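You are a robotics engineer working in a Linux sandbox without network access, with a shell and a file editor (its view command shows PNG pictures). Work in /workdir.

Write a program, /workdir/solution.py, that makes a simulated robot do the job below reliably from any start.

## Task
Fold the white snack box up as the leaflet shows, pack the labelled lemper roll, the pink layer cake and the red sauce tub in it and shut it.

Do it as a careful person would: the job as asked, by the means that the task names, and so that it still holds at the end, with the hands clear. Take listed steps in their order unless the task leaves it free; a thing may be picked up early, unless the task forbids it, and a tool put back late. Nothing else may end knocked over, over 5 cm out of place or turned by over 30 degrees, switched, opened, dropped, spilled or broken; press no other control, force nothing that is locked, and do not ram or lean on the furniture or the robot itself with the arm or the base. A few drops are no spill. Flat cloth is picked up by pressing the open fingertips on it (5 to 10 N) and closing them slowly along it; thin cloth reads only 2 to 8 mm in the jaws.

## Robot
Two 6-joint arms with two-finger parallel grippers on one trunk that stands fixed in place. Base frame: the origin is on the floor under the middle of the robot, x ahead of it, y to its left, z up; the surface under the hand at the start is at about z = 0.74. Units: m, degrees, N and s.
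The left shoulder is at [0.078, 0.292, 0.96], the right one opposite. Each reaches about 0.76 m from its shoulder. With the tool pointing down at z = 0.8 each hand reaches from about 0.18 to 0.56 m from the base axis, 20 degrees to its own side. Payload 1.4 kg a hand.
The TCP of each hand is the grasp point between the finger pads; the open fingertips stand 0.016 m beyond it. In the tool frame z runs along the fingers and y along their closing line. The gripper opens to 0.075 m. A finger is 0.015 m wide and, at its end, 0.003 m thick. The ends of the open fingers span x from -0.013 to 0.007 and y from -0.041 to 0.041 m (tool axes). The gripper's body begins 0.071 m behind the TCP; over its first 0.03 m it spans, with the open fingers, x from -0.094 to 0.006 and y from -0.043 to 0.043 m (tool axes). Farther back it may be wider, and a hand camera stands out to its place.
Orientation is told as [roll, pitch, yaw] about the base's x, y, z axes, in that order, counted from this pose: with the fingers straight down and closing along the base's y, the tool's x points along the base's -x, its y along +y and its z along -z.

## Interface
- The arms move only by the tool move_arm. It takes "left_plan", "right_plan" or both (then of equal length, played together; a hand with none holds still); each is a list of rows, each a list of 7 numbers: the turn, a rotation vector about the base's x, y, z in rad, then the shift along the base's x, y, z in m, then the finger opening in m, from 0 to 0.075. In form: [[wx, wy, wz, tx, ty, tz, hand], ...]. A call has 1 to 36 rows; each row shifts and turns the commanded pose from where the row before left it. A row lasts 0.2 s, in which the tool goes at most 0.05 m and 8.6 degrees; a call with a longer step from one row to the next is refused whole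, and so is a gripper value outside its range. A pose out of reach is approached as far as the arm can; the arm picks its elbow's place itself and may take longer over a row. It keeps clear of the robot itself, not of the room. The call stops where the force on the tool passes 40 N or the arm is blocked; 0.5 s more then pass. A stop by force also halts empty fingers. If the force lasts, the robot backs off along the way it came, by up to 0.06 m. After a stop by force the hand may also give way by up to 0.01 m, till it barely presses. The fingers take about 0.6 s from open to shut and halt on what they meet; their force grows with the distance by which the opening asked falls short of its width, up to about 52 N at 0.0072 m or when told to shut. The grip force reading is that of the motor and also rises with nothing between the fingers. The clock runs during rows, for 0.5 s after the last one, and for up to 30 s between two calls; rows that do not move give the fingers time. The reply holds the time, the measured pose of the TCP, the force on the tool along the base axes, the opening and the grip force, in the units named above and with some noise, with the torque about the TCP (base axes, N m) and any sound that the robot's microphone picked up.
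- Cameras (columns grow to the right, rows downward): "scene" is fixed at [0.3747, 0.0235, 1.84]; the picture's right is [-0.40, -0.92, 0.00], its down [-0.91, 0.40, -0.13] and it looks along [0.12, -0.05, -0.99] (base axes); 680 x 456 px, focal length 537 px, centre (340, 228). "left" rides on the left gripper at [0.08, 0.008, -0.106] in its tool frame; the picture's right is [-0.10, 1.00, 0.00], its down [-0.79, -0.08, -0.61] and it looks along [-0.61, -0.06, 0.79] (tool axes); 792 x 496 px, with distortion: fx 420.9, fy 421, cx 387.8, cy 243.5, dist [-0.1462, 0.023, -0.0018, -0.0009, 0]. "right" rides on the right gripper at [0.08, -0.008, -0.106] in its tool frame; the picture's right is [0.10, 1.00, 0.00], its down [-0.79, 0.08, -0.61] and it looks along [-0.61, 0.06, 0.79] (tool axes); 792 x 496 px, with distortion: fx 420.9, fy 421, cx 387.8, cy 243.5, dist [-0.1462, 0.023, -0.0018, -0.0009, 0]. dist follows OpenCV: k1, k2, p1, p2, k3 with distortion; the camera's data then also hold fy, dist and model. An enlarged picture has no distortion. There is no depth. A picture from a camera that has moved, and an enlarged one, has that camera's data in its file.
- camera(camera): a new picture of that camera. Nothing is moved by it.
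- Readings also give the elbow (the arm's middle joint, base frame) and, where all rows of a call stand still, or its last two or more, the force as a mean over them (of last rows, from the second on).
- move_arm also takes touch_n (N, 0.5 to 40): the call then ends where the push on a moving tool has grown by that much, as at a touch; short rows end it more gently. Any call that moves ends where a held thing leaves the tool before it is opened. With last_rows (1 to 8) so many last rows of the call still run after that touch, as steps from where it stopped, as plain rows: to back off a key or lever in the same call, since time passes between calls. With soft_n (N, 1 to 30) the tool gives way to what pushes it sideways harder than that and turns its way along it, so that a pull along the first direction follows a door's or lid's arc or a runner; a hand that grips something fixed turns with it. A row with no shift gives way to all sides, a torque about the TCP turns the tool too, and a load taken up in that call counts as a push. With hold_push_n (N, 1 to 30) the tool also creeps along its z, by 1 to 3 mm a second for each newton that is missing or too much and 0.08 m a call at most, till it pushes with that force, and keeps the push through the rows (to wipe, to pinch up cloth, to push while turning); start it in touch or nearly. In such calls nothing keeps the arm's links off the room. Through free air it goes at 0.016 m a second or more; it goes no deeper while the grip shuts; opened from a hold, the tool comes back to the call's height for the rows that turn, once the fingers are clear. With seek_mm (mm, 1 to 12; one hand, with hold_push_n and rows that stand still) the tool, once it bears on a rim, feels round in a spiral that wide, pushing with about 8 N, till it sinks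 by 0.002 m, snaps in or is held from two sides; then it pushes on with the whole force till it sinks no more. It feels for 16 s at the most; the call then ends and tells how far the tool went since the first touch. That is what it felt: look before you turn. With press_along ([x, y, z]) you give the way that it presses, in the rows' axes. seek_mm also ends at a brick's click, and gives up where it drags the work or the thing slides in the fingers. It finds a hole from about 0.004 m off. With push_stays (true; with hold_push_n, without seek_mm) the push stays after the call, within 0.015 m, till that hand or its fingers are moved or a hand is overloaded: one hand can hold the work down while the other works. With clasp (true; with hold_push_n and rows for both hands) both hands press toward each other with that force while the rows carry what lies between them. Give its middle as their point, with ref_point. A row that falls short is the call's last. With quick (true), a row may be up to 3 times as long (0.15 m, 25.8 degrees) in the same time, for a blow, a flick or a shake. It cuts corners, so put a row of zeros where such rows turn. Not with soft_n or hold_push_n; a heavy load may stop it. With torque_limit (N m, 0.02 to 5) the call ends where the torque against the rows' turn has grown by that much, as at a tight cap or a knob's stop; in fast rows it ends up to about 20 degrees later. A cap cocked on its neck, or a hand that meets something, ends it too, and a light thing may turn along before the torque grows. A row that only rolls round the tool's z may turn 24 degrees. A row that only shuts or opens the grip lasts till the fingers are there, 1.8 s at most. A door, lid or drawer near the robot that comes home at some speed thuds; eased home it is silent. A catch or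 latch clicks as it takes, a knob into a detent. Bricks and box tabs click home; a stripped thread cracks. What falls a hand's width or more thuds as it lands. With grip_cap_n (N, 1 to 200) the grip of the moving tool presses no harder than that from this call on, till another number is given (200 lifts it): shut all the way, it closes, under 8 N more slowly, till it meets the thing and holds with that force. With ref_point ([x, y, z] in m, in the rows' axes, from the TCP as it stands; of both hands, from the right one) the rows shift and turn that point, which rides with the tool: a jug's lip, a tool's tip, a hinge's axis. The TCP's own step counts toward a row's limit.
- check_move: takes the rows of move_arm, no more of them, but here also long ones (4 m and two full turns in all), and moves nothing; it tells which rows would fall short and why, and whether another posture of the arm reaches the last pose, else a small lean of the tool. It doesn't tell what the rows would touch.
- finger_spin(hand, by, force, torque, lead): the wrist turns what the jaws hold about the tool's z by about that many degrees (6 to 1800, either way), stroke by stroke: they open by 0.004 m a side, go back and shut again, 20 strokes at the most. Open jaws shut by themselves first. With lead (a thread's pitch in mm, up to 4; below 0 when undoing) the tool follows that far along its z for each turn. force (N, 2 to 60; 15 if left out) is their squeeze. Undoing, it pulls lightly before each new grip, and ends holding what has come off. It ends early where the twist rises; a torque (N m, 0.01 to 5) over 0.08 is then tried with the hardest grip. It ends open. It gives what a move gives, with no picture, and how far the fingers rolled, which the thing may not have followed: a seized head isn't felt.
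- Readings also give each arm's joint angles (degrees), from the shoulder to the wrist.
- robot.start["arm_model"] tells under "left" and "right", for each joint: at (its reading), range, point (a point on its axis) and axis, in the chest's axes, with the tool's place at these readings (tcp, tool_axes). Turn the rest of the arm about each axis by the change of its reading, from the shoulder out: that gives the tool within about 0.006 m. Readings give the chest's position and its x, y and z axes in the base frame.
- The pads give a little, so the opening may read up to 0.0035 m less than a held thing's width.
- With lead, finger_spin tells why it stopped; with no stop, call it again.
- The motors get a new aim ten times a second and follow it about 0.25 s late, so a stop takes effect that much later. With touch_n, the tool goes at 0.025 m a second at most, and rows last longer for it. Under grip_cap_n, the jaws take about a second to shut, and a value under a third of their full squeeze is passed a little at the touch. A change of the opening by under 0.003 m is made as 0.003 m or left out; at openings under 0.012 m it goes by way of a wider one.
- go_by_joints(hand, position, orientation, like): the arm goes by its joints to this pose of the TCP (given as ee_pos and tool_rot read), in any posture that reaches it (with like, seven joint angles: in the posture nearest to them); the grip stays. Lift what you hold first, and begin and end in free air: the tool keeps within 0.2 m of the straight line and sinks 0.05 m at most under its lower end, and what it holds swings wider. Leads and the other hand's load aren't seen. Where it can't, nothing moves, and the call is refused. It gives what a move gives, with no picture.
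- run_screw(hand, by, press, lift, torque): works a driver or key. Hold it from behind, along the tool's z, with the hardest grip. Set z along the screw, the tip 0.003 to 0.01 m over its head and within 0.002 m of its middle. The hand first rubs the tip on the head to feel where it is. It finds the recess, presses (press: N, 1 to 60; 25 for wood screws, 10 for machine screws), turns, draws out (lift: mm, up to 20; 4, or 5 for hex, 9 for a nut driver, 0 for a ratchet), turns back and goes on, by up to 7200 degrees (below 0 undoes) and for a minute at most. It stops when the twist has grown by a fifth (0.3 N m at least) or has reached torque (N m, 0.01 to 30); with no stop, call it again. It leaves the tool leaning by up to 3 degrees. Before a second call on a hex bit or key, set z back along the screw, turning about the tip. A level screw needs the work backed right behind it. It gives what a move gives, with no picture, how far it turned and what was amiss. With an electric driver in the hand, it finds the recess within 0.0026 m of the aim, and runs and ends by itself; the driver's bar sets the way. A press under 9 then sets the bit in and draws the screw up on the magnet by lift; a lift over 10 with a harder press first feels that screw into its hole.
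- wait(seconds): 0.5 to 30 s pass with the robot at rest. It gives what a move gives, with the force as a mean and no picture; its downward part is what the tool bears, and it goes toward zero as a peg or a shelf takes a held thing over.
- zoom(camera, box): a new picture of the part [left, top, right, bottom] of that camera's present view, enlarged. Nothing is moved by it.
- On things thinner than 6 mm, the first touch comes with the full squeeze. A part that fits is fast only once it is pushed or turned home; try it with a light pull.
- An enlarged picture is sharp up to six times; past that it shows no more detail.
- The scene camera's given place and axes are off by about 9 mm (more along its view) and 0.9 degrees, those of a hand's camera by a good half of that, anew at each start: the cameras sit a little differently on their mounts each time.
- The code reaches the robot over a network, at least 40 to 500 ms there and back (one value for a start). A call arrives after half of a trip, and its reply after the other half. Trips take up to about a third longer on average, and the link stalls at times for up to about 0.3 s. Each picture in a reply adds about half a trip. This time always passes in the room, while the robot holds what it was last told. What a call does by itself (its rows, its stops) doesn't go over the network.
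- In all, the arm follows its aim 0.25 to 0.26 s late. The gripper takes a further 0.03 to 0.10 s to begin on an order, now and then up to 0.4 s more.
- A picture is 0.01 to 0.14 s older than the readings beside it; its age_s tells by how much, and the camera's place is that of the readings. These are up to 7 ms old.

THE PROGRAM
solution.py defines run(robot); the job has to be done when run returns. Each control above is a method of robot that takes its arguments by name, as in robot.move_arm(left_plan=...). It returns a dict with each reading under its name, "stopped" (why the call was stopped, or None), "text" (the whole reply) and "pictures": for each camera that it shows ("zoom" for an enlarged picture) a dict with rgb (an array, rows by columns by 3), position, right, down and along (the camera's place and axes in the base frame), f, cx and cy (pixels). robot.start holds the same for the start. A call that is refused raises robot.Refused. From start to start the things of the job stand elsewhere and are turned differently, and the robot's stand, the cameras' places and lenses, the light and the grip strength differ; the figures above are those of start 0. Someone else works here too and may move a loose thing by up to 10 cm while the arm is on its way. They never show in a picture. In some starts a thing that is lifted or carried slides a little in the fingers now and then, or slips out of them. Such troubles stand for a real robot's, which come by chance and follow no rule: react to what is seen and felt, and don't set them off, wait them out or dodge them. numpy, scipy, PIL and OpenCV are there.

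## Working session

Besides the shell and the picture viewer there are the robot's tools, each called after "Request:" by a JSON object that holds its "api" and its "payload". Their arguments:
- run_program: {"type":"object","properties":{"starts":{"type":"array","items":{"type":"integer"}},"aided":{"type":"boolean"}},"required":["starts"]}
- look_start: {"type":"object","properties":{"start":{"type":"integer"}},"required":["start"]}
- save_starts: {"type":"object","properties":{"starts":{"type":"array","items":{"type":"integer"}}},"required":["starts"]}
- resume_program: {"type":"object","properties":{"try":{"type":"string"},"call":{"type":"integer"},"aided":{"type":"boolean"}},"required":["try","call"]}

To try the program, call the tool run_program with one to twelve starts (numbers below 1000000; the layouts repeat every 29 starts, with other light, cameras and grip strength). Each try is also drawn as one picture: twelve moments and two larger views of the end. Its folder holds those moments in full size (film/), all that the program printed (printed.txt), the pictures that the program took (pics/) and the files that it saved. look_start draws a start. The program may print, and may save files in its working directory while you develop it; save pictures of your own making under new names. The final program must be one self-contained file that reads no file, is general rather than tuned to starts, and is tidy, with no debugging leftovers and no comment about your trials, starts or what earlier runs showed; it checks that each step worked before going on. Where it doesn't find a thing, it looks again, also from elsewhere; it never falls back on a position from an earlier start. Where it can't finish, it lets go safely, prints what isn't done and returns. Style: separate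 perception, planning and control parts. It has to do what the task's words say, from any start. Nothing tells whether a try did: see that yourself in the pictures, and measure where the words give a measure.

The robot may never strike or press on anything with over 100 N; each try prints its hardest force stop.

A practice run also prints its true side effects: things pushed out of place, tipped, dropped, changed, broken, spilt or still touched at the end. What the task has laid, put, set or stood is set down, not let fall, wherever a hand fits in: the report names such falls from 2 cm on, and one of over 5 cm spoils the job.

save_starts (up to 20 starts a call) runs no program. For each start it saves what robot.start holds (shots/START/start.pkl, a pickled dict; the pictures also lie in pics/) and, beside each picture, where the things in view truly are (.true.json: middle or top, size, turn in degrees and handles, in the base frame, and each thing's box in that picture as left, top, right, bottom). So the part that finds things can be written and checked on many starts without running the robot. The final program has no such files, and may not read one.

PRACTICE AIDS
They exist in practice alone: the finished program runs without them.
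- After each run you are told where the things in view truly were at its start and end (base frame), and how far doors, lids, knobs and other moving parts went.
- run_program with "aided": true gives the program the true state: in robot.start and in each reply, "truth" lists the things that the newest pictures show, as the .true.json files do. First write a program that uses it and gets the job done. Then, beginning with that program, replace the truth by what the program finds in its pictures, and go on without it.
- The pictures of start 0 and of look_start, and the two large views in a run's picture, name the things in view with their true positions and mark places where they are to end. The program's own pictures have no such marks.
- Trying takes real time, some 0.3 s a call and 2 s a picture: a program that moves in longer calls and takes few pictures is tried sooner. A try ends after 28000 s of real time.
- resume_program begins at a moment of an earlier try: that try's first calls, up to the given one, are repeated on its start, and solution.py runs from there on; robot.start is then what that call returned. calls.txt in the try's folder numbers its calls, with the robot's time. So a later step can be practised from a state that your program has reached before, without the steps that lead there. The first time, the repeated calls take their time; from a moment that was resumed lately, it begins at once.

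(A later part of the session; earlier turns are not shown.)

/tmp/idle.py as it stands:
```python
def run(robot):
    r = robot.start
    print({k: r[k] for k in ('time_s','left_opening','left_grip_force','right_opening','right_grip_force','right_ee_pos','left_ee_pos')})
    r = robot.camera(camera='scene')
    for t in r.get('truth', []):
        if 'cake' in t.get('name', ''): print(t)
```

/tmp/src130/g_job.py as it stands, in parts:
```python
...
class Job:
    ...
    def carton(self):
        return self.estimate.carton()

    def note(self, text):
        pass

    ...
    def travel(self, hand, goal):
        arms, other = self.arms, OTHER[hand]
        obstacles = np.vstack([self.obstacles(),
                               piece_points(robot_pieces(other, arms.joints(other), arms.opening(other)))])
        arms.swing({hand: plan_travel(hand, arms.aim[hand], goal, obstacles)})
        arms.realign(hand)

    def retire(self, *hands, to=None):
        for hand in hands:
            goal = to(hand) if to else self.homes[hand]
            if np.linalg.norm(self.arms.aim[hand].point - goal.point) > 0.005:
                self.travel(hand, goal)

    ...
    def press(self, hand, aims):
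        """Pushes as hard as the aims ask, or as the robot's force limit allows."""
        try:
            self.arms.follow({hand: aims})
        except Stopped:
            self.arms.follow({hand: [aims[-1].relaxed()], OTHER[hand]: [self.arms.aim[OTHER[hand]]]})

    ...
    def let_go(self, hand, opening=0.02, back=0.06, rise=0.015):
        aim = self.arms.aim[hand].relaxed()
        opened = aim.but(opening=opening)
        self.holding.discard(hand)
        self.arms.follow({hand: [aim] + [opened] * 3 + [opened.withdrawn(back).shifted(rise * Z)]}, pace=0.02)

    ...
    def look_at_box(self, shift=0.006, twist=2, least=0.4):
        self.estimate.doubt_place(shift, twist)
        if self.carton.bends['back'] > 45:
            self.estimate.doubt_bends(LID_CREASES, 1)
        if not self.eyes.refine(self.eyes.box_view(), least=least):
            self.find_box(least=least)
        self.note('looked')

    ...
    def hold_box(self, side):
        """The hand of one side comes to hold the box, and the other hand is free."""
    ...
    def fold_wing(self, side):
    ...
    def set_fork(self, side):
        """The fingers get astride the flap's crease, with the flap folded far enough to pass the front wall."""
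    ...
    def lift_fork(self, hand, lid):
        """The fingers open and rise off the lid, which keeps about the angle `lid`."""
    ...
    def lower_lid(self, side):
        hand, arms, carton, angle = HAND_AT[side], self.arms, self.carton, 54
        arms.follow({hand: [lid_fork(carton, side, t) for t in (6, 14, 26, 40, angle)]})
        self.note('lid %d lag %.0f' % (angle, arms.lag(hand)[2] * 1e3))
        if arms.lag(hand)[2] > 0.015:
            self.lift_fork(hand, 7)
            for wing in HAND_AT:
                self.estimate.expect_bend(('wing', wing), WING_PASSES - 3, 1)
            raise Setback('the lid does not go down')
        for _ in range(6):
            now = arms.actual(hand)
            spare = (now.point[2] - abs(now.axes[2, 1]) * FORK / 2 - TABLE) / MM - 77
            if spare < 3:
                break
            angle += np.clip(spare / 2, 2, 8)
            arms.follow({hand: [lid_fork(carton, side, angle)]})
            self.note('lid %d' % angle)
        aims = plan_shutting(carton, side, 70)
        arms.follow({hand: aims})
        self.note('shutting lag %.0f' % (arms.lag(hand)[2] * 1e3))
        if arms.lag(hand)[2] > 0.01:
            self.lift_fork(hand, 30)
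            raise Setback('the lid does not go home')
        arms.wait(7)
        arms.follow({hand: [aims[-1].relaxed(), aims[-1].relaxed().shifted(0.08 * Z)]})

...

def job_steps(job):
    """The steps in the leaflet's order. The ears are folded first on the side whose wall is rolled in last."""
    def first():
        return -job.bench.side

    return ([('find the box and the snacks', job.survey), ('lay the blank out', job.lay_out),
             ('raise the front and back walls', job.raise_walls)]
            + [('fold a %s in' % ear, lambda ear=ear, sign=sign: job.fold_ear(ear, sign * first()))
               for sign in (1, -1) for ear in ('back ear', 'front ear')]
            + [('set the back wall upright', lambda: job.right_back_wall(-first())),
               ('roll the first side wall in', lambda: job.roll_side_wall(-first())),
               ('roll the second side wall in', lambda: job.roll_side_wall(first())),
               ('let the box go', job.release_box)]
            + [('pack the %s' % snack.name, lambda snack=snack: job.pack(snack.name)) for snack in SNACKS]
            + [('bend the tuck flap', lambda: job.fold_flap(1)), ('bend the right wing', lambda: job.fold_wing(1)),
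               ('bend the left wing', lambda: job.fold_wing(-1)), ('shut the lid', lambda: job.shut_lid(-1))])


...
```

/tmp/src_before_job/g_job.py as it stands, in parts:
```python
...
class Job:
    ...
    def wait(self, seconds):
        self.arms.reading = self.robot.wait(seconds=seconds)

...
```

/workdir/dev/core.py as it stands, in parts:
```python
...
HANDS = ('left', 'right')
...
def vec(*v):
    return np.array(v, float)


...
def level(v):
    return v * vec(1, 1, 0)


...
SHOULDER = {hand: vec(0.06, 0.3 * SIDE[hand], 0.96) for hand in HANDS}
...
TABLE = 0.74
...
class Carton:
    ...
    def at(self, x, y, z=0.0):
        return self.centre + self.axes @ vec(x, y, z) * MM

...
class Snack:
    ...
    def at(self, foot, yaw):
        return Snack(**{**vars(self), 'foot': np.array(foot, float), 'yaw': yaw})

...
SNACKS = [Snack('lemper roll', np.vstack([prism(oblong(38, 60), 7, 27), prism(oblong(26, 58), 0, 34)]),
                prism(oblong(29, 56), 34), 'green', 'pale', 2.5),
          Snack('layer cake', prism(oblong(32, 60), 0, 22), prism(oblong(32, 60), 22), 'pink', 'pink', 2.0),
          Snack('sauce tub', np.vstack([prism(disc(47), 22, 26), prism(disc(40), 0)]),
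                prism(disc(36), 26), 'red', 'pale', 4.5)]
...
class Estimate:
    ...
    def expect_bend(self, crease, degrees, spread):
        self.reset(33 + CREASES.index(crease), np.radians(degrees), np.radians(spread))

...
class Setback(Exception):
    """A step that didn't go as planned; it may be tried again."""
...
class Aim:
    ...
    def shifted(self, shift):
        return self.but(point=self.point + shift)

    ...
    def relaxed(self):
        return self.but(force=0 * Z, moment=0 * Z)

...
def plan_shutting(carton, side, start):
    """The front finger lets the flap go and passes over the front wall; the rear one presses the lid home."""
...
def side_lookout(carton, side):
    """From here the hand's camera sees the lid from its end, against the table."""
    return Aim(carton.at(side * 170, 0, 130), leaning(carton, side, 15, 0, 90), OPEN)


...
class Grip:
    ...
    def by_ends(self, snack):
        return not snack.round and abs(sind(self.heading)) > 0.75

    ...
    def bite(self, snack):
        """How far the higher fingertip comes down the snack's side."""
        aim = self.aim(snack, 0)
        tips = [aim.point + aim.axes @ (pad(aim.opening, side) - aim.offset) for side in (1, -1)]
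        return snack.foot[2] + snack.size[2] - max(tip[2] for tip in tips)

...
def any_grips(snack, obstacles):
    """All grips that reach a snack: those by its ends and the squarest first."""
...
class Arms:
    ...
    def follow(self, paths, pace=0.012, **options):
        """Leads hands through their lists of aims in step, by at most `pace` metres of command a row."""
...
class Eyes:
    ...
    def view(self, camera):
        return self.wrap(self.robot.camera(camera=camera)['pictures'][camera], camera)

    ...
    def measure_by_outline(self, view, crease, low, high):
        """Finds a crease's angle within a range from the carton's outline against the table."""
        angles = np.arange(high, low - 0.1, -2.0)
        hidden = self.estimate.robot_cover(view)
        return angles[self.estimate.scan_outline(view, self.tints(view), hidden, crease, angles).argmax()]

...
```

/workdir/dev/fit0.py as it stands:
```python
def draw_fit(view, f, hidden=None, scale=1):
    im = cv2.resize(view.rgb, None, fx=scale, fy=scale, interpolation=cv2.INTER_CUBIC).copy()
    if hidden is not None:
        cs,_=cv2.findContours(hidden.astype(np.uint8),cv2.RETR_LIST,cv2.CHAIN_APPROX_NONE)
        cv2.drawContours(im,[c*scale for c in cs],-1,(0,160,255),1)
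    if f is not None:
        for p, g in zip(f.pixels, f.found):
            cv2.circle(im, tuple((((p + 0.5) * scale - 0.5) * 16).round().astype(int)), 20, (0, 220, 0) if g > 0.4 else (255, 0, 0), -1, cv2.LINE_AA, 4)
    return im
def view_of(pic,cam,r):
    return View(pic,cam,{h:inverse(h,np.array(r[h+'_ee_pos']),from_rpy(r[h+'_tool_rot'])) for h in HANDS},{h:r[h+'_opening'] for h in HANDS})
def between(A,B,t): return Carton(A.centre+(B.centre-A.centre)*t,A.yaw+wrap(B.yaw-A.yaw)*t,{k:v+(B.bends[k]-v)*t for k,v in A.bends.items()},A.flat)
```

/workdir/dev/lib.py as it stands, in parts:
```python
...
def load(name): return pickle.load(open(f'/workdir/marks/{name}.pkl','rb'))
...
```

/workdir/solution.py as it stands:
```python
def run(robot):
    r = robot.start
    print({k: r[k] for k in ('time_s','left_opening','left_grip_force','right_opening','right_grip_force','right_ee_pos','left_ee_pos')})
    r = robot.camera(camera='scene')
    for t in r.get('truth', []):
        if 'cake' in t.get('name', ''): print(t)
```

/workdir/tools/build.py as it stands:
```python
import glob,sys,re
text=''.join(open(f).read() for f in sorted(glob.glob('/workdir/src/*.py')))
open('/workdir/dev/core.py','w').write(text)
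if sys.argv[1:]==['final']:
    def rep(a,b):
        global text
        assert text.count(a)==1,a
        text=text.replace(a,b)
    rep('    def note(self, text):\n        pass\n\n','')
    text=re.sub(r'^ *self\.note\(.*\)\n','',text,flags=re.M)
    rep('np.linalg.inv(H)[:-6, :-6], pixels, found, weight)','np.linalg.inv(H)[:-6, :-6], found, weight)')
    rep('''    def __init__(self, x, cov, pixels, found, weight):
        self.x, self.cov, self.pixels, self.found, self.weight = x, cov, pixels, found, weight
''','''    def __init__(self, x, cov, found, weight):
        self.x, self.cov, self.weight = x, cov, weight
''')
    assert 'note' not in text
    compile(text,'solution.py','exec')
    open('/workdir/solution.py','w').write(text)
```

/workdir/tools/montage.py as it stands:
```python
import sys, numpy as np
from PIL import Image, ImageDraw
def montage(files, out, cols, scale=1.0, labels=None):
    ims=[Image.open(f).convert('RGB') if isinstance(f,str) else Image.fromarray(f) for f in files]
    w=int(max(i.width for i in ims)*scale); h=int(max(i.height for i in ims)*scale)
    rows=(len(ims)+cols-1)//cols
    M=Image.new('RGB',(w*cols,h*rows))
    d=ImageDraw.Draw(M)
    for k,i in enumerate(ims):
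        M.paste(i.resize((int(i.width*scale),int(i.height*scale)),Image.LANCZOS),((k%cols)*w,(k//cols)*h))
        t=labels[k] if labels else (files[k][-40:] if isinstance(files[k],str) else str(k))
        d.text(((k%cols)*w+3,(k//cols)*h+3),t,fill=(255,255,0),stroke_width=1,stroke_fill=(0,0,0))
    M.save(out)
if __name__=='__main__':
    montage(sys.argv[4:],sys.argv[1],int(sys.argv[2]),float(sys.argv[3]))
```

```bash
cd /workdir && cp /tmp/solution130.py solution.py; grep -n "^def \|^class \|^[A-Z_]* = " src/d_plan.py | tr '\n' ' ' | cut -c1-3000; echo; sed -n '/^def lid_fork/,/^class Grip/p' src/d_plan.py; sed -n '/^def plan_parking/,$p' src/d_plan.py; sed -n 300,318p src/g_job.py
```

```text
6:class Setback(Exception): 10:OPEN = 0.075 11:HAND_AT = {-1: 'left', 1: 'right'} 12:TIP = vec(-1.5, 0, 16) * MM 13:PLATE = vec(12, 0, -66) * MM 16:class Aim: 56:def aim_of(hand, q, opening): 61:def pad(opening, side): 66:def pointing(heading, lean): 71:def reach_margin(hand, aims): 80:def drawn_in(hand, aim): 85:def trunk_margin(hand, q, opening): 91:def feasible(hand, aims, obstacles=None, clearance=0.003): 100:def gap(pieces, points, beyond=0.06): 111:def rest_aim(hand): 115:def raised_aim(hand): 120:def lookout_aim(hand): 124:def room(hand, q, opening, obstacles, beyond=0.06): 130:def outward(hand, point): 134:def plan_travel(hand, start, goal, obstacles, wanted=0.02): 168:def plan_survey(hand, carton): 183:WORK_PLACE = Carton((0.43, 0.0), 270) 186:class Bench: 201:def back_wall_hold(carton, side): 207:def plan_raising(carton, side, squeeze): 223:def front_grip(carton, side, y=-74, opening=0.0, tilt=0.0): 228:def plan_leading(side, start, end, count, press, pivot=61.5): 238:def lid_hold(bench): 244:def plan_tipping(bench): 251:def plan_overfolding(bench): 256:def plan_front_wall(bench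): 266:def plan_turning(bench): 272:def plan_counter(hold, aims, grip_of_table=0.15): 281:def pinch(carton, name, x, y, slant, camera, opening=0.0, tilt=0.0): 289:def leaning(carton, side, inward, forward, roll=0.0): 295:FINGER_RIBS = np.vstack([np.linspace(FINGER[0][i], FINGER[0][j], 38) for i, j in ((0, 4), (2, 5), (1, 6), (3, 7))]) * MM 298:def touch(carton, name, x, y, axes, force, opening=0.0, offset=TIP): 309:def front_pad(carton, axes, opening): 313:def with_run_out(aims, before, after, back): 320:def plan_front_ear(carton, side): 328:def plan_back_ear(carton, side): 339:def plan_righting(carton, side): 348:def plan_side_wall(carton, side): 363:def flat_wall_patch(carton, side): 368:def plan_regaining(carton, side): 380:def plan_tuck(carton, side): 391:def side_hold(carton, side, opening, press): 396:def box_hold(carton, side): 407:def carried(aim, start, end, panel): 413:def plan_squaring(carton, side): 421:def plan_bracing(hold, aims): 428:def plan_flap(carton, side): 445:def plan_wing(carton, side, peak): 461:FORK = 0.037 462:WING_PASSES = 86.5  # a wing that is bent less than this comes down on the top of the side wall 465:def plan_fork_entry(carton, side, lead): 479:def lid_fork(carton, side, angle): 493:def plan_shutting(carton, side, start): 504:def side_lookout(carton, side): 512:FOLLOWS = 0.75  # the share of the fingertips' way that the blank goes along with 513:SLIDE_SPOTS = [(sx * x, y) for sx in (1, -1) 518:def blank_insets(): 526:BLANK_INSETS = blank_insets() 529:def stays_on_blank(point, start, led): 535:def plan_slide_way(carton, goal, tabletop): 542:def pressing_aims(hand, way, spot): 553:def slide_stroke(hand, way, spot, tabletop): 562:def plan_slide(way, tabletop): 580:def plan_drag(way, tabletop): 590:def swept_points(carton, bench, tabletop):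 610:GRASP = vec(-2, 0, 8) * MM 611:HOVER = 0.065 613:SLOTS = {'lemper roll': ((-24, 24, 2, 38,

def lid_fork(carton, side, angle):
    """The fingertips are astride the flap's crease, and press so steeply that the table's friction holds the box."""
    bent = carton.bent({'lid': angle, 'flap': np.interp(angle, (20, 62), (127, 117))})
    axes = leaning(carton, side, np.interp(angle, (5, 60), (52, 32)), np.interp(angle, (5, 60), (0, 22)), 90)
    across = -np.sign(axes[:, 1] @ carton.axes[:, 1]) * axes[:, 1] * FORK / 2
    faces = np.array([bent.normal('lid'), bent.normal('flap'), carton.axes[:, 0]])
    touched = [bent.on('lid', 0, 246, 0) + across, bent.on('flap', 0, 246, 0) - across, carton.at(side * 25, 0)]
    middle = np.linalg.solve(faces, (faces * touched).sum(1))
    push = carton.axes @ pointing(-Y, np.interp(angle, (0, 12, 65), (0, 10, 4)))
    lever = np.cross(middle - bent.on('lid', 0, 126.5), push) @ carton.axes[:, 0]
    force = np.interp(angle - carton.bends['lid'], (0, 12), (4.0, 0.28 / max(lever, 0.05)))
    return Aim(middle, axes, FORK, vec(5, 0, 16) * MM, force * push)


def plan_shutting(carton, side, start):
    """The front finger lets the flap go and passes over the front wall; the rear one presses the lid home."""
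    aims = []
    for t, forward, opening, press in ((start + 3, 6, 0.05, 3.0), (max(start + 6, 82), 2, 0.064, 3.5),
                                       (91, 2, 0.064, 8)):
        axes = leaning(carton, side, 32, forward, 90)
        rear = (front_pad(carton, axes, opening) + 6.5 * MM * X) * vec(1, -1, 1)
        aims.append(Aim(carton.bent({'lid': t}).on('lid', side * 25, 210, 0), axes, opening, rear, -press * Z))
    return aims


def side_lookout(carton, side):
    """From here the hand's camera sees the lid from its end, against the table."""
    return Aim(carton.at(side * 170, 0, 130), leaning(carton, side, 15, 0, 90), OPEN)


# ----------------------------------------------------------------------------
# Planning: sliding the flat blank
# ----------------------------------------------------------------------------
FOLLOWS = 0.75  # the share of the fingertips' way that the blank goes along with
SLIDE_SPOTS = [(sx * x, y) for sx in (1, -1)
               for x, y in ((20, -95), (60, -102), (60, -35), (60, 35), (60, 95), (62, 152), (62, 218),
                            (10, 230), (45, 275), (130, -35), (130, 35), (205, -30), (205, 30), (114, 195))]


def blank_insets():
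    """How far each point of the flat blank lies inside its outline; the base's middle is at (320, 320)."""
    mask = np.zeros((640, 640), np.uint8)
    for panel in PANELS.values():
        cv2.fillConvexPoly(mask, (panel.hull[:, ::-1] + 320).round().astype(np.int32), 1)
    return cv2.distanceTransform(cv2.morphologyEx(mask, cv2.MORPH_CLOSE, round_kernel(2)), cv2.DIST_L2, 5)


BLANK_INSETS = blank_insets()


def stays_on_blank(point, start, led):
    """Whether a fingertip is still on the blank, which lags behind the place that it is led to."""
    places = [start.towards(led, share).local(point)[:2] for share in (FOLLOWS - 0.15, 1)]
    return all(BLANK_INSETS[tuple(np.clip(place + 320, 0, 639).astype(int))] > 10 for place in places)


def plan_slide_way(carton, goal, tabletop):
    """The places through which the blank goes to its goal, clear of what stands behind it."""
    count = int(max(abs(wrap(goal.yaw - carton.yaw)) / 8, np.linalg.norm(goal.centre - carton.centre) / 0.03)) + 1
    way = [carton.towards(goal, k / count) for k in range(1, count + 1)]
    return [carton] + [Carton(c.centre - tabletop.overrun(c) * X, c.yaw) for c in way]


def pressing_aims(hand, way, spot):
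    """Shut fingertips press on a spot of the blank and pull it along against the table's friction."""
    points, aims = [carton.at(*spot, 3) for carton in way], []
    for before, point in zip(points[:1] + points, points):
        out = outward(hand, point)
        lean = np.interp((point - SHOULDER[hand]) @ out, (0.25, 0.42, 0.62), (-12, 0, 35))
        pull = (point - before) / max(np.linalg.norm(point - before), 0.005)
        aims.append(Aim(point, tool_frame(pointing(out, lean), x=-out), 0.0, force=2.3 * pull - 6 * Z))
    return aims


def slide_stroke(hand, way, spot, tabletop):
    """The pressing aims, for as far along the way as the hand can keep to the spot."""
    aims = pressing_aims(hand, way, spot)
    good = [tabletop.inset(a.point) > 0.02 and stays_on_blank(a.point, way[0], led)
            and feasible(hand, [a, a.withdrawn(0.03)])
            for a, led in zip(aims, way)]
    return aims[:(good + [False]).index(False)]


def plan_slide(way, tabletop):
    """Both hands' aims for the longest stroke along the way; they must be far apart to turn the blank."""
    options = {hand: [slide_stroke(hand, way, spot, tabletop) for spot in SLIDE_SPOTS] for hand in HANDS}
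    pairs = []
    for left in options['left']:
        for right in options['right']:
            spans = [a.point - b.point for a, b in zip(left, right)]
            count = ([np.linalg.norm(span) > 0.2 and span[1] > 0.14 for span in spans] + [False]).index(False)
            if count > 1:
                pairs.append((count, min(min(span[1] for span in spans[:count]), 0.3), left[:count], right[:count]))
    for _, _, left, right in sorted(pairs, key=lambda pair: pair[:2], reverse=True):
        if all(gap(robot_pieces('left', a.joints('left'), 0),
                   piece_points(robot_pieces('right', b.joints('right'), 0))) > 0.04
               for a, b in zip(left, right)):
            return {'left': left, 'right': right}
    return None


def plan_drag(way, tabletop):
    """One hand's aims for drawing the blank along a way without a turn, from as near to its middle as may be."""
    for spot in sorted(SLIDE_SPOTS, key=lambda spot: np.hypot(spot[0], spot[1] - 60)):
        hand, aims = max(((hand, slide_stroke(hand, way, spot, tabletop)) for hand in HANDS),
                         key=lambda pair: len(pair[1]))
        if len(aims) > min(2, len(way) - 1):
            return {hand: aims[:6]}
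    raise Setback('no hand can get at the blank')


def swept_points(carton, bench, tabletop):
    """Where the box and the hands will come near the table while it is brought to the bench and folded."""
    walls = {'front': 90, 'back': 60}
    legs = ((bench.flat.lying_on('back').bent({'back': 45}), bench.tipped.bent({'back': 60})),
            (bench.tipped.bent({'back': 60}), bench.tipped.bent({'back': 138})),
            (bench.level.bent(walls), bench.turned.bent(walls)), (bench.turned.bent(walls), WORK_PLACE.bent(walls)))
    states = plan_slide_way(carton, bench.flat, tabletop) + [a.towards(b, t) for a, b in legs
                                                             for t in np.linspace(0, 1, 7)]
    points = [carton_points(state) for state in states]
    for side, hand in HAND_AT.items():
        under = plan_side_wall(WORK_PLACE.bent(walls), side)[0]
        for aim in plan_back_ear(WORK_PLACE.bent(walls), side)[:3] + [under, under.shifted(-0.035 * side * Y)]:
            points.append(piece_points(robot_pieces(hand, aim.joints(hand), aim.opening)[:8]))
    points = np.vstack(points)
    return points[points[:, 2] < TABLE + 0.042]


# ----------------------------------------------------------------------------
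# Planning: moving the snacks
# ----------------------------------------------------------------------------
GRASP = vec(-2, 0, 8) * MM
HOVER = 0.065
# Ways into the box that leave room for the hand: x, y, the hand's heading from the box's y, its lean and its tilt.
SLOTS = {'lemper roll': ((-24, 24, 2, 38, 0), (-24, 22, 1, 34, 0)),
         'layer cake': ((-24, -20, 0, 21, 0), (-24, -19, 0, 25, 0)),
         'sauce tub': ((49, 6, -19, 31, -3), (48, 4, 100, 7, -13))}


class Grip:
def plan_parking(snack, others, swept, tabletop, obstacles, skip=0):
    """A grip and the stations that bring a snack to a free place, turned so that it can be packed from there."""
    feet = MAP_POINTS[::4, ::4].reshape(-1, 3)
    known = tabletop.bare[tabletop.cells(feet)] | (np.linalg.norm(feet - snack.foot, axis=1) < 0.06)
    feet = feet[known & (tabletop.inset(feet) > 0.04) & (cKDTree(obstacles).query(feet)[0] > 0.045)]
    grips = list(islice(any_grips(snack, obstacles), 12 + 2 * skip))
    for grip in grips[2 * skip:] + grips[:2 * skip]:
        out = np.linalg.norm(level(feet - SHOULDER[grip.hand]), axis=1)
        cost = (20 * crowding(feet, swept, others) + 0.3 * np.linalg.norm(feet - snack.foot, axis=1)
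                + 2 * np.maximum(abs(out - 0.42) - 0.12, 0)
                + 3 * np.maximum(0.07 - tabletop.inset(feet), 0) + 99 * (out > 0.61))
        for foot in feet[np.argsort(cost)[:40]]:
            for twist in (0, 30, -30, 60, -60):
                yaw = bearing(foot - SHOULDER[grip.hand]) + twist * SIDE[grip.hand] - 90
                for parked in (snack.at(foot, yaw + flip) for flip in ([-grip.heading] if snack.round else (90, 270))):
                    if feasible(grip.hand, grip.approach(parked), obstacles) and surely_packable(parked, obstacles):
                        stations = lowest_way(grip, snack, parked, obstacles)
                        if stations:
                            return grip, stations
    return None
            self.persist(self.park, snack.name)

    def lies_in_box(self, name):
        self.find_snacks([self.loose[name]])
        return (abs(self.carton.local(self.loose[name].foot))[:2] < (85, 55)).all()

    def way_into_box(self, name):
        """The plan for packing a snack. Where there is none, the snack or the box is first put where there is."""
        for remedy in ('snack', 'box', 'snack', None):
            snack = self.loose[name]
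            plan = plan_packing(snack, self.carton, self.obstacles(but=name), self.misses(snack))
            if plan:
                return plan
            if remedy == 'snack':
                self.move_aside(snack, np.vstack([carton_points(self.carton) + y * Y for y in (-0.04, 0, 0.04)]))
            elif remedy == 'box':
                self.fetch_box()
        raise Setback('there is no way to get the %s into the box' % name)
```

```bash
cd /workdir && cp /tmp/idle.py solution.py; cat dev/G.py | head -80
```

```text
"""grip experiments"""
from R import *
def experiment(robot,trial,names=('layer cake','lemper roll'),n=100,mark=None,long=False):
    def pick(s,snack,grip):
        hand,arms=grip.hand,s.arms
        if long: grip=next(g for g in (Grip(hand,h,l) for l in (0,15,30) for h in (90,270)) if feasible(hand,g.approach(snack),s.obstacles(but=snack.name)))
        s.travel(hand, grip.approach(snack)[0])
        for step in (1,2):
            seen, score = s.eyes.spot(s.eyes.view(hand), snack, in_place=True)
            twist = 0 if snack.round else wrap(seen.yaw - snack.yaw, 180)
            snack = snack.at(seen.foot, snack.yaw + twist)
            arms.follow({hand: [grip.approach(snack)[step]]})
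        def go(ds,lift=0,**k):
            aims=[grip.aim(snack,d*MM) for d in ds]
            if lift: aims=[a.shifted(lift*Z*np.sin(np.pi*(i+1)/len(aims))) for i,a in enumerate(aims)]
            try: arms.follow({hand:aims},**k)
            except Setback as e: pass
            return arms.opening(hand)*1e3,arms.reading[hand+'_grip_force']
        out=[]; go.s,go.grip,go.snack=s,grip,snack
        for k in range(n):
            out.append(trial(go,k,'cake' in snack.name,grip.width(snack)*1e3))
            if out[-1][-1][0]<10: break
        print('>',snack.name)
        for j in range(len(out[0])):
            print('> o',''.join('0123456789abcdefghijklmnop'[int(np.clip(round(t[j][0])-20,0,25))] if j==0 or abs(t[j][0]-t[j-1][0])>1.2 else '.' for t in out))
            if j in (0,len(out[0])-1): print('> g',''.join('0123456789X'[int(np.clip(round(t[j][1]),0,10))] for t in out))
        go([30]*3); raise Setback('x')
    Job.pick=pick
    def persist(s,step,*a):
        try: step(*a)
        except Setback: s.clear_hands(False)
    Job.persist=persist
    def lay_out(s):
        for n in names: s.persist(s.park,n)
    Job.lay_out=lay_out
    main(robot,1,mark)
```

Request:
{"api": "resume_program", "payload": {"try": "130_start256", "call": 88, "aided": true}}

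```text
start 256: the program ran to its end; ended at 144 s after 1 calls; force stops 0; side effects: sb cake broken; sb cake is still touched; picture: runs/135_start256/film.png
truly, at the start (base frame, m): white snack box middle [0.46, -0.228, 0.741], turned -72.0 degrees; labelled lemper roll middle [0.509, 0.155, 0.757], turned 0.0 degrees; white snack box inside top [0.464, -0.226, 0.743], turned -72.0 degrees; pink layer cake middle [0.685, 0.034, 0.751], turned -47.0 degrees; red sauce tub middle [0.491, -0.54, 0.753], turned 104.0 degrees; white snack box front wall middle [0.371, -0.257, 0.741], turned to 0.0 degrees (shut 90.0, open 0.0); white snack box left front ear middle [0.334, -0.14, 0.741], turned to -0.0 degrees (shut 90.0, open 0.0); white snack box right front ear middle [0.41, -0.373, 0.741], turned to -0.0 degrees (shut 90.0, open 0.0); white snack box left outer wall middle [0.42, -0.103, 0.741], turned to 0.0 degrees (shut 90.0, open 0.0); white snack box left wall top middle [0.409, -0.069, 0.741], turned to 0.0 degrees (shut 90.0, open 0.0); white snack box right outer wall middle [0.501, -0.352, 0.741], turned to 0.0 degrees (shut 90.0, open 0.0); white snack box left inner wall middle [0.398, -0.035, 0.741], turned to 0.0 degrees (shut 90.0, open 0.0); white snack box right wall top middle [0.512, -0.386, 0.741], turned to 0.0 degrees (shut 90.0, open 0.0); white snack box back wall middle [0.55, -0.199, 0.741], turned to -0.0 degrees (shut 90.0, open 0.0); white snack box left back ear middle [0.511, -0.083, 0.741], turned to 0.0 degrees (shut 90.0, open 0.0); white snack box right inner wall middle [0.523, -0.42, 0.741], turned to 0.0 degrees (shut 90.0, open 0.0)
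truly, at the end (base frame, m): white snack box middle [0.46, -0.228, 0.741], turned -72.0 degrees; labelled lemper roll middle [0.556, 0.353, 0.757], turned 6.0 degrees; white snack box inside top [0.464, -0.226, 0.743], turned -72.0 degrees; pink layer cake middle [0.432, -0.459, 0.751], turned -55.0 degrees; red sauce tub middle [0.491, -0.54, 0.753], turned 104.0 degrees; white snack box right front ear middle [0.41, -0.373, 0.741], turned to -0.0 degrees (shut 90.0, open 0.0); white snack box right inner wall middle [0.523, -0.42, 0.741], turned to 0.0 degrees (shut 90.0, open 0.0); white snack box right wall top middle [0.512, -0.386, 0.741], turned to 0.0 degrees (shut 90.0, open 0.0); white snack box right outer wall middle [0.501, -0.352, 0.741], turned to 0.0 degrees (shut 90.0, open 0.0); white snack box front wall middle [0.371, -0.257, 0.741], turned to 0.0 degrees (shut 90.0, open 0.0); white snack box right back ear middle [0.586, -0.316, 0.741], turned to 0.0 degrees (shut 90.0, open 0.0); white snack box back wall middle [0.55, -0.199, 0.741], turned to -0.0 degrees (shut 90.0, open 0.0); white snack box right lid wing middle [0.673, -0.276, 0.741], turned to 0.0 degrees (shut 90.0, open 0.0); white snack box left front ear middle [0.334, -0.14, 0.741], turned to -0.0 degrees (shut 90.0, open 0.0); white snack box left outer wall middle [0.42, -0.103, 0.741], turned to 0.0 degrees (shut 90.0, open 0.0); white snack box lid middle [0.638, -0.17, 0.741], turned to -0.0 degrees (shut 90.0, open 0.0)
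truly, parts that move: white snack box front wall turns from 90 (shut) to 0 (open) degrees: 0 at the start, 0 to 0 on the way, 0 at the end; white snack box left front ear turns from 90 (shut) to 0 (open) degrees: -0 at the start, -0 to -0 on the way, -0 at the end; white snack box right front ear turns from 90 (shut) to 0 (open) degrees: -0 at the start, -0 to -0 on the way, -0 at the end; white snack box left outer wall turns from 90 (shut) to 0 (open) degrees: 0 at the start, 0 to 0 on the way, 0 at the end; white snack box left wall top turns from 90 (shut) to 0 (open) degrees: 0 at the start, 0 to 0 on the way, 0 at the end; white snack box right outer wall turns from 90 (shut) to 0 (open) degrees: 0 at the start, 0 to 0 on the way, 0 at the end; white snack box left inner wall turns from 90 (shut) to 0 (open) degrees: 0 at the start, 0 to 0 on the way, 0 at the end; white snack box right wall top turns from 90 (shut) to 0 (open) degrees: 0 at the start, 0 to 0 on the way, 0 at the end
{'time_s': 143.6, 'left_opening': 0.0749, 'left_grip_force': 0.1, 'right_opening': 0.0246, 'right_grip_force': 12.5, 'right_ee_pos': [0.4194, -0.4771, 0.7723], 'left_ee_pos': [0.2505, 0.4028, 0.9476]}
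{'name': 'pink layer cake', 'centre': [0.432, -0.459, 0.751], 'size': [0.032, 0.06, 0.022], 'yaw': -55.0, 'tilt': 0, 'foot_top_z': [0.74, 0.762]}
```

```bash
cd /workdir && cp /tmp/solution130.py solution.py; ls shots | tr '\n' ' '; ls tools dev | tr '\n' ' '; cat dev/L.py; sed -n '/^class Snack/,/^class Tabletop/p' src/b_model.py | head -70
```

```text
0 1 10 11 12 13 14 15 16 17 18 19 2 20 21 22 23 24 25 26 27 28 3 4 5 6 7 8 9 dev: G.py H.py L.py R.py __pycache__ core.py fit0.py kin.py lay.py lib.py solution106.py solution109.py solution125.py solution130.py spots.py  tools: brief.py build.py calib.py calib2.py dry.py ed.py ends.py fingers.py grips.py lag.py montage.py plans.py rect.py replay.py spoteval.py spotset.py t_start.py wrap.py """offline: everything in src plus helpers"""
import glob,json,pickle,sys,time,subprocess
from PIL import Image
subprocess.run([sys.executable,'/workdir/tools/build.py'])
from core import *
exec(open('/workdir/dev/fit0.py').read())
sys.path.insert(0,'/workdir/tools')
from montage import montage
np.set_printoptions(precision=3,suppress=True,linewidth=200)
def load_pic(f):
    p=json.load(open(f.replace('.png','.json'))); p['rgb']=np.array(Image.open(f).convert('RGB')); return p
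def sketch(carton,aims,looks=((0,0,-1),(1,0,0),(0,1,0)),centre=None,scale=700,size=(440,400),extra=()):
    """orthographic views; looks are in the carton's frame"""
    ims=[]; c=carton.at(0,0,90) if centre is None else centre
    shapes=[(np.column_stack([PANELS[n].hull,np.full(len(PANELS[n].hull),1.5)])*MM@R.T+t,(235,225,180)) for n,(R,t) in carton.frames().items()]
    for h,a in aims.items():
        if a.joints(h) is not None: shapes+=[(p,(120,160,255) if h=='left' else (255,140,120)) for p in robot_pieces(h,a.joints(h),a.opening)]
    shapes+=[(p,(100,220,100)) for p in extra]
    for d in looks:
        d=carton.axes@unit(d); r=carton.axes[:,0] if abs(d[2])>0.95 else unit(np.cross(d,Z)); dn=np.cross(d,r); im=np.full((size[1],size[0],3),255,np.uint8)
        for pts,col in sorted(shapes,key=lambda s:-(s[0].mean(0)@d)):
            hull=cv2.convexHull((np.column_stack([(pts-c)@r,(pts-c)@dn])*scale+np.array(size)/2).round().astype(np.int32))
            o=im.copy(); cv2.fillConvexPoly(o,hull,col); im=cv2.addWeighted(o,0.55,im,0.45,0); cv2.polylines(im,[hull],True,(40,40,40),1,cv2.LINE_AA)
        ims.append(im)
    return ims
def pcs(h,a,cmd=False):
    q=a.joints(h)
    if q is None: return None
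    if cmd: q=q+a.torques(h,q)*(1/JOINT_STIFFNESS+JOINT_GIVE)
    return robot_pieces(h,q,a.opening)
def cgap(h,a,C,without=(),fingers=True):
    p=pcs(h,a)
    return -99 if p is None else gap(p if fingers else p[2:],carton_points(C,without))*1e3
def tgap(h,a):
    p=pcs(h,a)
    return -99 if p is None else (np.vstack(p[2:])[:,2].min()-TABLE)*1e3
def agap(l,r,cmd=False):
    a,b=pcs('left',l,cmd),pcs('right',r,cmd)
    return -99 if a is None or b is None else gap(a,piece_points(b),0.12)*1e3
def xmin(h,a,cmd=True):
    p=pcs(h,a,cmd)
    if p is None: return -99
    P=np.vstack(p[:-2]); P=P[P[:,2]<1.03]
    return P[:,0].min()*1e3
def frame(C,head,lean,roll):
    """head: lean heading (deg, box frame); roll: heading (box frame) of the tool x axis"""
    d=lambda a:C.axes@vec(cosd(a),sind(a),0)
    z=pointing(d(head),lean); R=turn(np.cross(-Z,z)/max(np.linalg.norm(np.cross(-Z,z)),1e-9),lean)
    return tool_frame(z,x=R@d(roll))
def search_hold(h,C,pt,force,cartons,others,opening=0.0,leans=(0,12,24,36),without=('base',),top=6,heads=range(0,360,30),rolls=range(0,360,30)):
    P=np.vstack([carton_points(c,without) for c in cartons]); O=np.vstack([piece_points(pcs(OTHER[h],a)) for a in others]) if others else np.zeros((0,3)); out=[]
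    for lean in leans:
        for head in (heads if lean else [0]):
            for roll in rolls:
                a=Aim(C.at(*pt),frame(C,head,lean,roll),opening,force=force)
                m=reach_margin(h,[a,a.withdrawn(0.04)])
                if m<4: continue
                p=pcs(h,a); g=gap(p,P)*1e3; o=gap(p,O,0.08)*1e3; t=tgap(h,a); xm=xmin(h,a)
                out.append((min(m/12,g/15,o/50,t/20,(xm-175)/25),head,lean,roll,round(m),round(g),round(o),round(t),round(xm)))
    out.sort(key=lambda r:(-min(r[0],1),r[2],-r[0]))
    for r in out[:top]: print('  score %.2f head %d lean %d roll %d | margin %d card %d arm %d table %d xmin %d'%r)
    return out
def judge(h,steps,hold=None,without=(),text=''):
    R=[(reach_margin(h,[a]),xmin(h,a),tgap(h,a),cgap(h,a,D,without),99 if hold is None else min(agap(*((a,hold) if h=='left' else (hold,a)),c) for c in (0,1))) for D,a in steps]
    R=np.array(R).round().astype(int); print(text,' '.join('%s %s'%(n,str(R[:,i].tolist()).replace(' ','')) for i,n in enumerate(('reach','xmin','table','card','arm')) if R[:,i].min()<(20,200,20,15,45)[i]))
def margins(h,D,a,hold,without,ahead=None):
    r=reach_margin(h,[a])
    if r<0: return (r,0,0,0,0)
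    pts=carton_points(D,without); p=pcs(h,a)
    return (r,min(xmin(h,a),xmin(h,a,False)),tgap(h,a),gap(p,pts,0.03)*1e3,99 if hold is None else gap(pcs(h,a,True),hold,0.06)*1e3)
def optimise(h,make,P,hold,without,want=(20,200,20,18,45),scale=(10,10,10,6,12),smooth=0.004,steps=(12,6,3),free=None):
    """make(i,p)->(D,aim); coordinate descent on the rows of P"""
    P=np.array(P,float); cache={}; hp=None if hold is None else piece_points(pcs(OTHER[h],hold))
    def cost(i,p):
        k=(i,*p)
        if k not in cache:
            D,a=make(i,p); m=np.array(margins(h,D,a,hp,without)); cache[k]=(np.sum((np.maximum(want-m,0)/scale)**2),m)
        return cache[k][0]
    total=lambda P:sum(cost(i,p) for i,p in enumerate(P))+smooth*np.sum(np.diff(P,axis=0)**2)/4
    best=total(P); n=len(P)
    groups=[[i] for i in range(n)]+[list(range(i)) for i in range(2,n+1)]+[list(range(i,n)) for i in range(1,n-1)]
    for st in steps:
        better=True
        while better:
            better=False
            for g in groups:
                for j in (range(P.shape[1]) if free is None else free):
                    for d in (st,-st):
                        Q=P.copy(); Q[g,j]+=d; c=total(Q)
                        if c<best-1e-3: best,P,better=c,Q,True
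    print('cost %.2f'%best)
    for i,p in enumerate(P): print('  ',p.round().astype(int).tolist(),cache[(i,*p)][1].round().astype(int))
    return P
def nearest(h,a,D,without=()):
    p=pcs(h,a); N=['f']*4+['palm','body','stick','cam','motor','wrist','fore','upper']
    r=min((gap([p[i]],carton_points(D,[m for m in NAMES if m!=n]),0.04)*1e3,str(n),N[i]) for n in NAMES if n not in without for i in range(len(p)))
    return '%.0f %s %s'%r
class Snack:
    """Shape and colours of a thing to pack, the grip that it bears (N), and where it stands."""

    def __init__(self, name, body, face, colour, face_colour, squeeze, foot=0 * Z, yaw=0.0):
        self.name, self.body, self.face, self.colour, self.face_colour = name, body, face, colour, face_colour
        self.squeeze, self.foot, self.yaw = squeeze, foot, yaw

    @property
    def size(self):
        return np.ptp(self.body, axis=0) * MM

    @property
    def round(self):
        return abs(self.size[0] - self.size[1]) < MM

    def at(self, foot, yaw):
        return Snack(**{**vars(self), 'foot': np.array(foot, float), 'yaw': yaw})

    def placed(self, points):
        return points * MM @ rot_z(np.radians(self.yaw)).T + self.foot

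    def points(self):
        return piece_points([self.placed(self.body)])


SNACKS = [Snack('lemper roll', np.vstack([prism(oblong(38, 60), 7, 27), prism(oblong(26, 58), 0, 34)]),
                prism(oblong(29, 56), 34), 'green', 'pale', 2.5),
          Snack('layer cake', prism(oblong(32, 60), 0, 22), prism(oblong(32, 60), 22), 'pink', 'pink', 2.0),
          Snack('sauce tub', np.vstack([prism(disc(47), 22, 26), prism(disc(40), 0)]),
                prism(disc(36), 26), 'red', 'pale', 4.5)]


# ----------------------------------------------------------------------------
# The robot's shape, as convex pieces given by their corners
# ----------------------------------------------------------------------------
def cuboid(xs, ys, zs):
    return np.array([(x, y, z) for x in xs for y in ys for z in zs], float)


def piece_points(pieces):
    """Corners of convex pieces and points on the lines between them."""
    return np.vstack([(c[:, None] * t + c[::3] * (1 - t)).reshape(-1, 3) for c in pieces for t in (0.2, 0.5, 0.8)]
                     + pieces)


def rod(a, b, radius):
    axis = unit(b - a)
    u = unit(np.cross(axis, X if abs(axis[0]) < 0.7 else Y))
    ring = np.array([cosd(t) * u + sind(t) * np.cross(axis, u) for t in range(0, 360, 45)]) * radius
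    return np.vstack([a + ring, b + ring])


FINGER_SECTIONS = np.array([[(5, 0, 16), (-8, 0, 15), (6, 3, 15), (-8, 3, 15)],
                            [(11, 0, -58), (11, 22, -58), (-59, 0, -58), (-59, 16, -58)],
                            [(12, 0, -72), (12, 23, -72), (-90, 0, -72), (-90, 16, -72)]], float)
FINGER = [np.vstack(FINGER_SECTIONS[:2]), np.vstack(FINGER_SECTIONS[1:])]
PALM = [cuboid((-94, 6), (-50, 50), (-95, -71)), rod(vec(-44, 0, -90), vec(-44, 0, -140), 34)]
CAMERA_MOUNT = [rod(vec(-20, 0, -125), vec(85, 0, -118), 7), cuboid((72, 106), (-24, 24), (-136, -102))]


def gripper_pieces(opening):
    """The gripper's pieces in the tool frame (m): fingers, palm, camera."""
    fingers = [(piece + vec(0, opening / MM / 2, 0)) * vec(1, s, 1) for piece in FINGER for s in (1, -1)]
    return [piece * MM for piece in fingers + PALM + CAMERA_MOUNT]


def slider_piece(opening, hand):
    """The plate that carries one finger and reaches across the hand camera's view."""
    ends = (vec(-38, 24) + opening / MM / 2) * SIDE[hand]
    return cuboid((-20, 12), ends, (-80, -66)) * MM
```

```bash
cd /workdir && cat > /tmp/gr.py <<'EOF'
import sys; sys.path.insert(0,'/workdir/dev')
from L import *
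SN={'lemper roll':'labelled lemper roll','layer cake':'pink layer cake'}
obs=np.array([[2.,2,2]])
for s in range(29):
    T={}
    for f in glob.glob('/workdir/shots/%d/pics/*.true.json'%s)+glob.glob('/workdir/shots/%d/*.true.json'%s):
        d=json.load(open(f)); 
        for t in (d if isinstance(d,list) else d.get('things',d.get('truth'))): T[t['name']]=t
    out='%2d'%s
    for sn in SNACKS[:2]:
        t=T.get(SN[sn.name])
        if not t: out+=' ?'; continue
        k=sn.at(vec(*t['centre'][:2],TABLE),t['yaw'])
        g=next(any_grips(k,obs),None)
        d=min(np.linalg.norm(level(k.foot-SHOULDER[h])) for h in HANDS)
        out+=' | %s d%.3f '%(sn.name[-4:],d)+('none' if g is None else '%s h%d l%d t%d s%.0f bite%.0f %s'%(g.hand[0],g.heading,g.lean,g.tilt,g.short*1e3,g.bite(k)*1e3,'' if g.by_ends(k) else 'SIDE'))
    print(out)
EOF
python3 /tmp/gr.py
```

```text
 0 | roll d0.277 l h90 l0 t0 s0 bite26  | cake d0.508 l h90 l15 t0 s0 bite13 
 1 | roll d0.302 l h270 l15 t0 s0 bite25  | cake d0.444 l h270 l15 t0 s0 bite13 
 2 | roll d0.580 l h90 l28 t-6 s0 bite18  | cake d0.293 l h270 l15 t0 s0 bite13 
 3 | roll d0.400 l h90 l15 t0 s0 bite25  | cake d0.201 r h195 l49 t0 s0 bite11 SIDE
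 4 | roll d0.477 l h90 l15 t0 s0 bite25  | cake d0.598 l h0 l28 t0 s0 bite13 SIDE
 5 | roll d0.285 l h90 l-30 t0 s0 bite24  | cake d0.210 l h90 l-30 t0 s0 bite12 
 6 | roll d0.346 l h90 l15 t0 s0 bite25  | cake d0.503 l h270 l15 t0 s0 bite13 
 7 | roll d0.382 l h90 l15 t0 s0 bite25  | cake d0.553 l h90 l15 t0 s0 bite13 
 8 | roll d0.357 l h90 l15 t0 s0 bite25  | cake d0.447 l h90 l15 t0 s0 bite13 
 9 | roll d0.559 l h90 l28 t0 s0 bite25  | cake d0.328 l h270 l15 t0 s0 bite13 
10 | roll d0.187 l h270 l-30 t0 s0 bite24  | cake d0.478 l h90 l15 t0 s0 bite13 
11 | roll d0.661 l h258 l46 t-12 s0 bite11  | cake d0.383 l h90 l15 t0 s0 bite13 
12 | roll d0.449 l h270 l15 t0 s0 bite25  | cake d0.300 l h90 l28 t0 s0 bite13 
13 | roll d0.555 l h270 l28 t0 s0 bite25  | cake d0.372 l h270 l15 t0 s0 bite13 
14 | roll d0.247 l h90 l0 t0 s0 bite26  | cake d0.386 l h270 l15 t0 s0 bite13 
15 | roll d0.356 l h270 l15 t0 s0 bite25  | cake d0.499 l h90 l15 t0 s0 bite13 
16 | roll d0.435 l h90 l15 t0 s0 bite25  | cake d0.482 l h270 l15 t0 s0 bite13 
17 | roll d0.668 l h180 l46 t0 s0 bite23 SIDE | cake d0.435 l h90 l15 t0 s0 bite13 
18 | roll d0.614 l h78 l28 t-12 s0 bite12  | cake d0.430 l h90 l15 t0 s0 bite13 
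19 | roll d0.320 l h270 l15 t0 s0 bite25  | cake d0.527 l h270 l15 t0 s0 bite13 
20 | roll d0.494 l h90 l15 t0 s0 bite25  | cake d0.404 l h270 l15 t0 s0 bite13 
21 | roll d0.462 l h270 l15 t0 s0 bite25  | cake d0.299 l h270 l15 t0 s0 bite13 
22 | roll d0.289 l h90 l15 t0 s0 bite25  | cake d0.522 l h90 l15 t0 s0 bite13 
23 | roll d0.396 l h90 l15 t0 s0 bite25  | cake d0.563 l h90 l28 t0 s0 bite13 
24 | roll d0.472 l h270 l15 t0 s0 bite25  | cake d0.679 l h282 l49 t0 s0 bite11 
25 | roll d0.427 l h270 l15 t0 s0 bite25  | cake d0.228 l h270 l15 t0 s0 bite13 
26 | roll d0.389 l h90 l15 t0 s0 bite25  | cake d0.577 l h90 l28 t6 s0 bite6 
27 | roll d0.418 l h270 l15 t0 s0 bite25  | cake d0.430 l h90 l15 t0 s0 bite13 
28 | roll d0.478 l h90 l15 t0 s0 bite25  | cake d0.289 l h90 l15 t0 s0 bite13 
```

```bash
cd /workdir && python3 - <<'EOF'
import sys; sys.path.insert(0,'/workdir/tools')
from ed import sub
s=open('src/g_job.py').read()
a=s.index("        aims = plan_shutting(carton, side, 70)\n        arms.follow({hand: aims})")
b=s.index("\n\ndef job_steps")
new='''
    def tuck_flap(self, side):
        """Leads the lid down till its wings and its flap are in the box."""
        hand = HAND_AT[side]
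        for wing in [wing for wing in (-side, side) if self.carton.bends['wing', wing] < WING_PASSES - 2]:
            self.fold_wing(wing)
        self.hold_box(-side)
        self.set_fork(side)
        self.let_go(OTHER[hand])
        self.retire(OTHER[hand])
        self.lower_lid(side)

    def press_lid(self, side):
        hand, arms, aims = HAND_AT[side], self.arms, plan_shutting(self.carton, side, 70)
        for crease in ('lid', 'flap'):
            self.estimate.expect_bend(crease, 90, 2)
        self.press(hand, aims)
        self.note('shutting lag %.0f' % (arms.lag(hand)[2] * 1e3))
        if arms.lag(hand)[2] > 0.01:
            self.lift_fork(hand, 30)
        else:
            arms.wait(7)
            arms.follow({hand: [aims[-1].relaxed(), aims[-1].relaxed().shifted(0.08 * Z)]})
            self.retire(hand)
            self.look_at_box(0.012, 3)

    def check_lid(self, side):
        hand = HAND_AT[side]
        self.travel(hand, side_lookout(self.carton, side))
        angle = self.eyes.measure_by_outline(self.eyes.view(hand), 'lid', 10, 92)
        self.note('measured lid %s' % angle)
        self.estimate.expect_bend('lid', angle, 4)
        self.retire(hand)
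        if angle < 82:
            raise Setback('the lid is not shut')

    def shut_lid(self, side):
        """A lid whose flap is in the box already is only pressed home."""
        if self.carton.bends['lid'] < 70:
            self.tuck_flap(side)
        else:
            self.look_at_box(0.012, 3)
            self.travel(HAND_AT[side], plan_shutting(self.carton, side, 70)[0].relaxed().shifted(0.05 * Z))
        self.press_lid(side)
        self.check_lid(side)
'''
open('src/g_job.py','w').write(s[:a]+new+s[b:])
EOF
sed -n '/def lift_fork/,/def tuck_flap/p' src/g_job.py; ls runs | grep -E '^(115|12[0-9])_' | tr '\n' ' '; grep -h "MARK 16" runs/115_start{97,113,114,177,179}/log.txt; cat tools/brief.py
```

```text
    def lift_fork(self, hand, lid):
        """The fingers open and rise off the lid, which keeps about the angle `lid`."""
        now = self.arms.actual(hand).relaxed()
        opened = now.but(opening=OPEN)
        self.estimate.expect_bend('lid', lid, 8)
        self.estimate.expect_bend('flap', 82, 4)
        self.arms.follow({hand: [now, opened.shifted(0.03 * Z), opened.shifted(0.1 * Z)]})
        self.note('lifted')

    def lower_lid(self, side):
        hand, arms, carton, angle = HAND_AT[side], self.arms, self.carton, 54
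        arms.follow({hand: [lid_fork(carton, side, t) for t in (6, 14, 26, 40, angle)]})
        self.note('lid %d lag %.0f' % (angle, arms.lag(hand)[2] * 1e3))
        if arms.lag(hand)[2] > 0.015:
            self.lift_fork(hand, 7)
            for wing in HAND_AT:
                self.estimate.expect_bend(('wing', wing), WING_PASSES - 3, 1)
            raise Setback('the lid does not go down')
        for _ in range(6):
            now = arms.actual(hand)
            spare = (now.point[2] - abs(now.axes[2, 1]) * FORK / 2 - TABLE) / MM - 77
            if spare < 3:
                break
            angle += np.clip(spare / 2, 2, 8)
            arms.follow({hand: [lid_fork(carton, side, angle)]})
            self.note('lid %d' % angle)

    def tuck_flap(self, side):
115_start113 115_start114 115_start169 115_start177 115_start178 115_start179 115_start219 115_start97 120_start178 121_start178 122_start178 123_start178 124_start178 125_start224 125_start225 125_start226 125_start227 125_start228 125_start229 125_start230 125_start231 125_start232 125_start233 125_start234 125_start235 126_start227 127_start227 128_start219 129_start227 MARK 16 call 424 t=708
MARK 16 call 472 t=961
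MARK 16 call 346 t=653
MARK 16 call 341 t=697
MARK 16 call 346 t=676
"""brief.py RUN: setbacks, notes and results of a batch"""
import sys,glob,re
for f in sorted(glob.glob('/workdir/runs/%s_*/log.txt'%sys.argv[1])):
    print('=====',f.split('/')[-2]); step=''
    for l in open(f):
        l=re.sub(r'\[\d+[slr] [\d.]+ w\d+\]','',l.rstrip())
        if l.startswith('=='): step=l[3:5]
        if 'NOTE' in l and re.search(r'heard: (click|thud)(, click)*\.?$|left the tool|arrived',l) and 'thud' not in l: continue
        if re.search(r'!!|setback|NOTE|END|trouble'+''.join('|'+a for a in sys.argv[2:]),l): print(step,l[:230])
```

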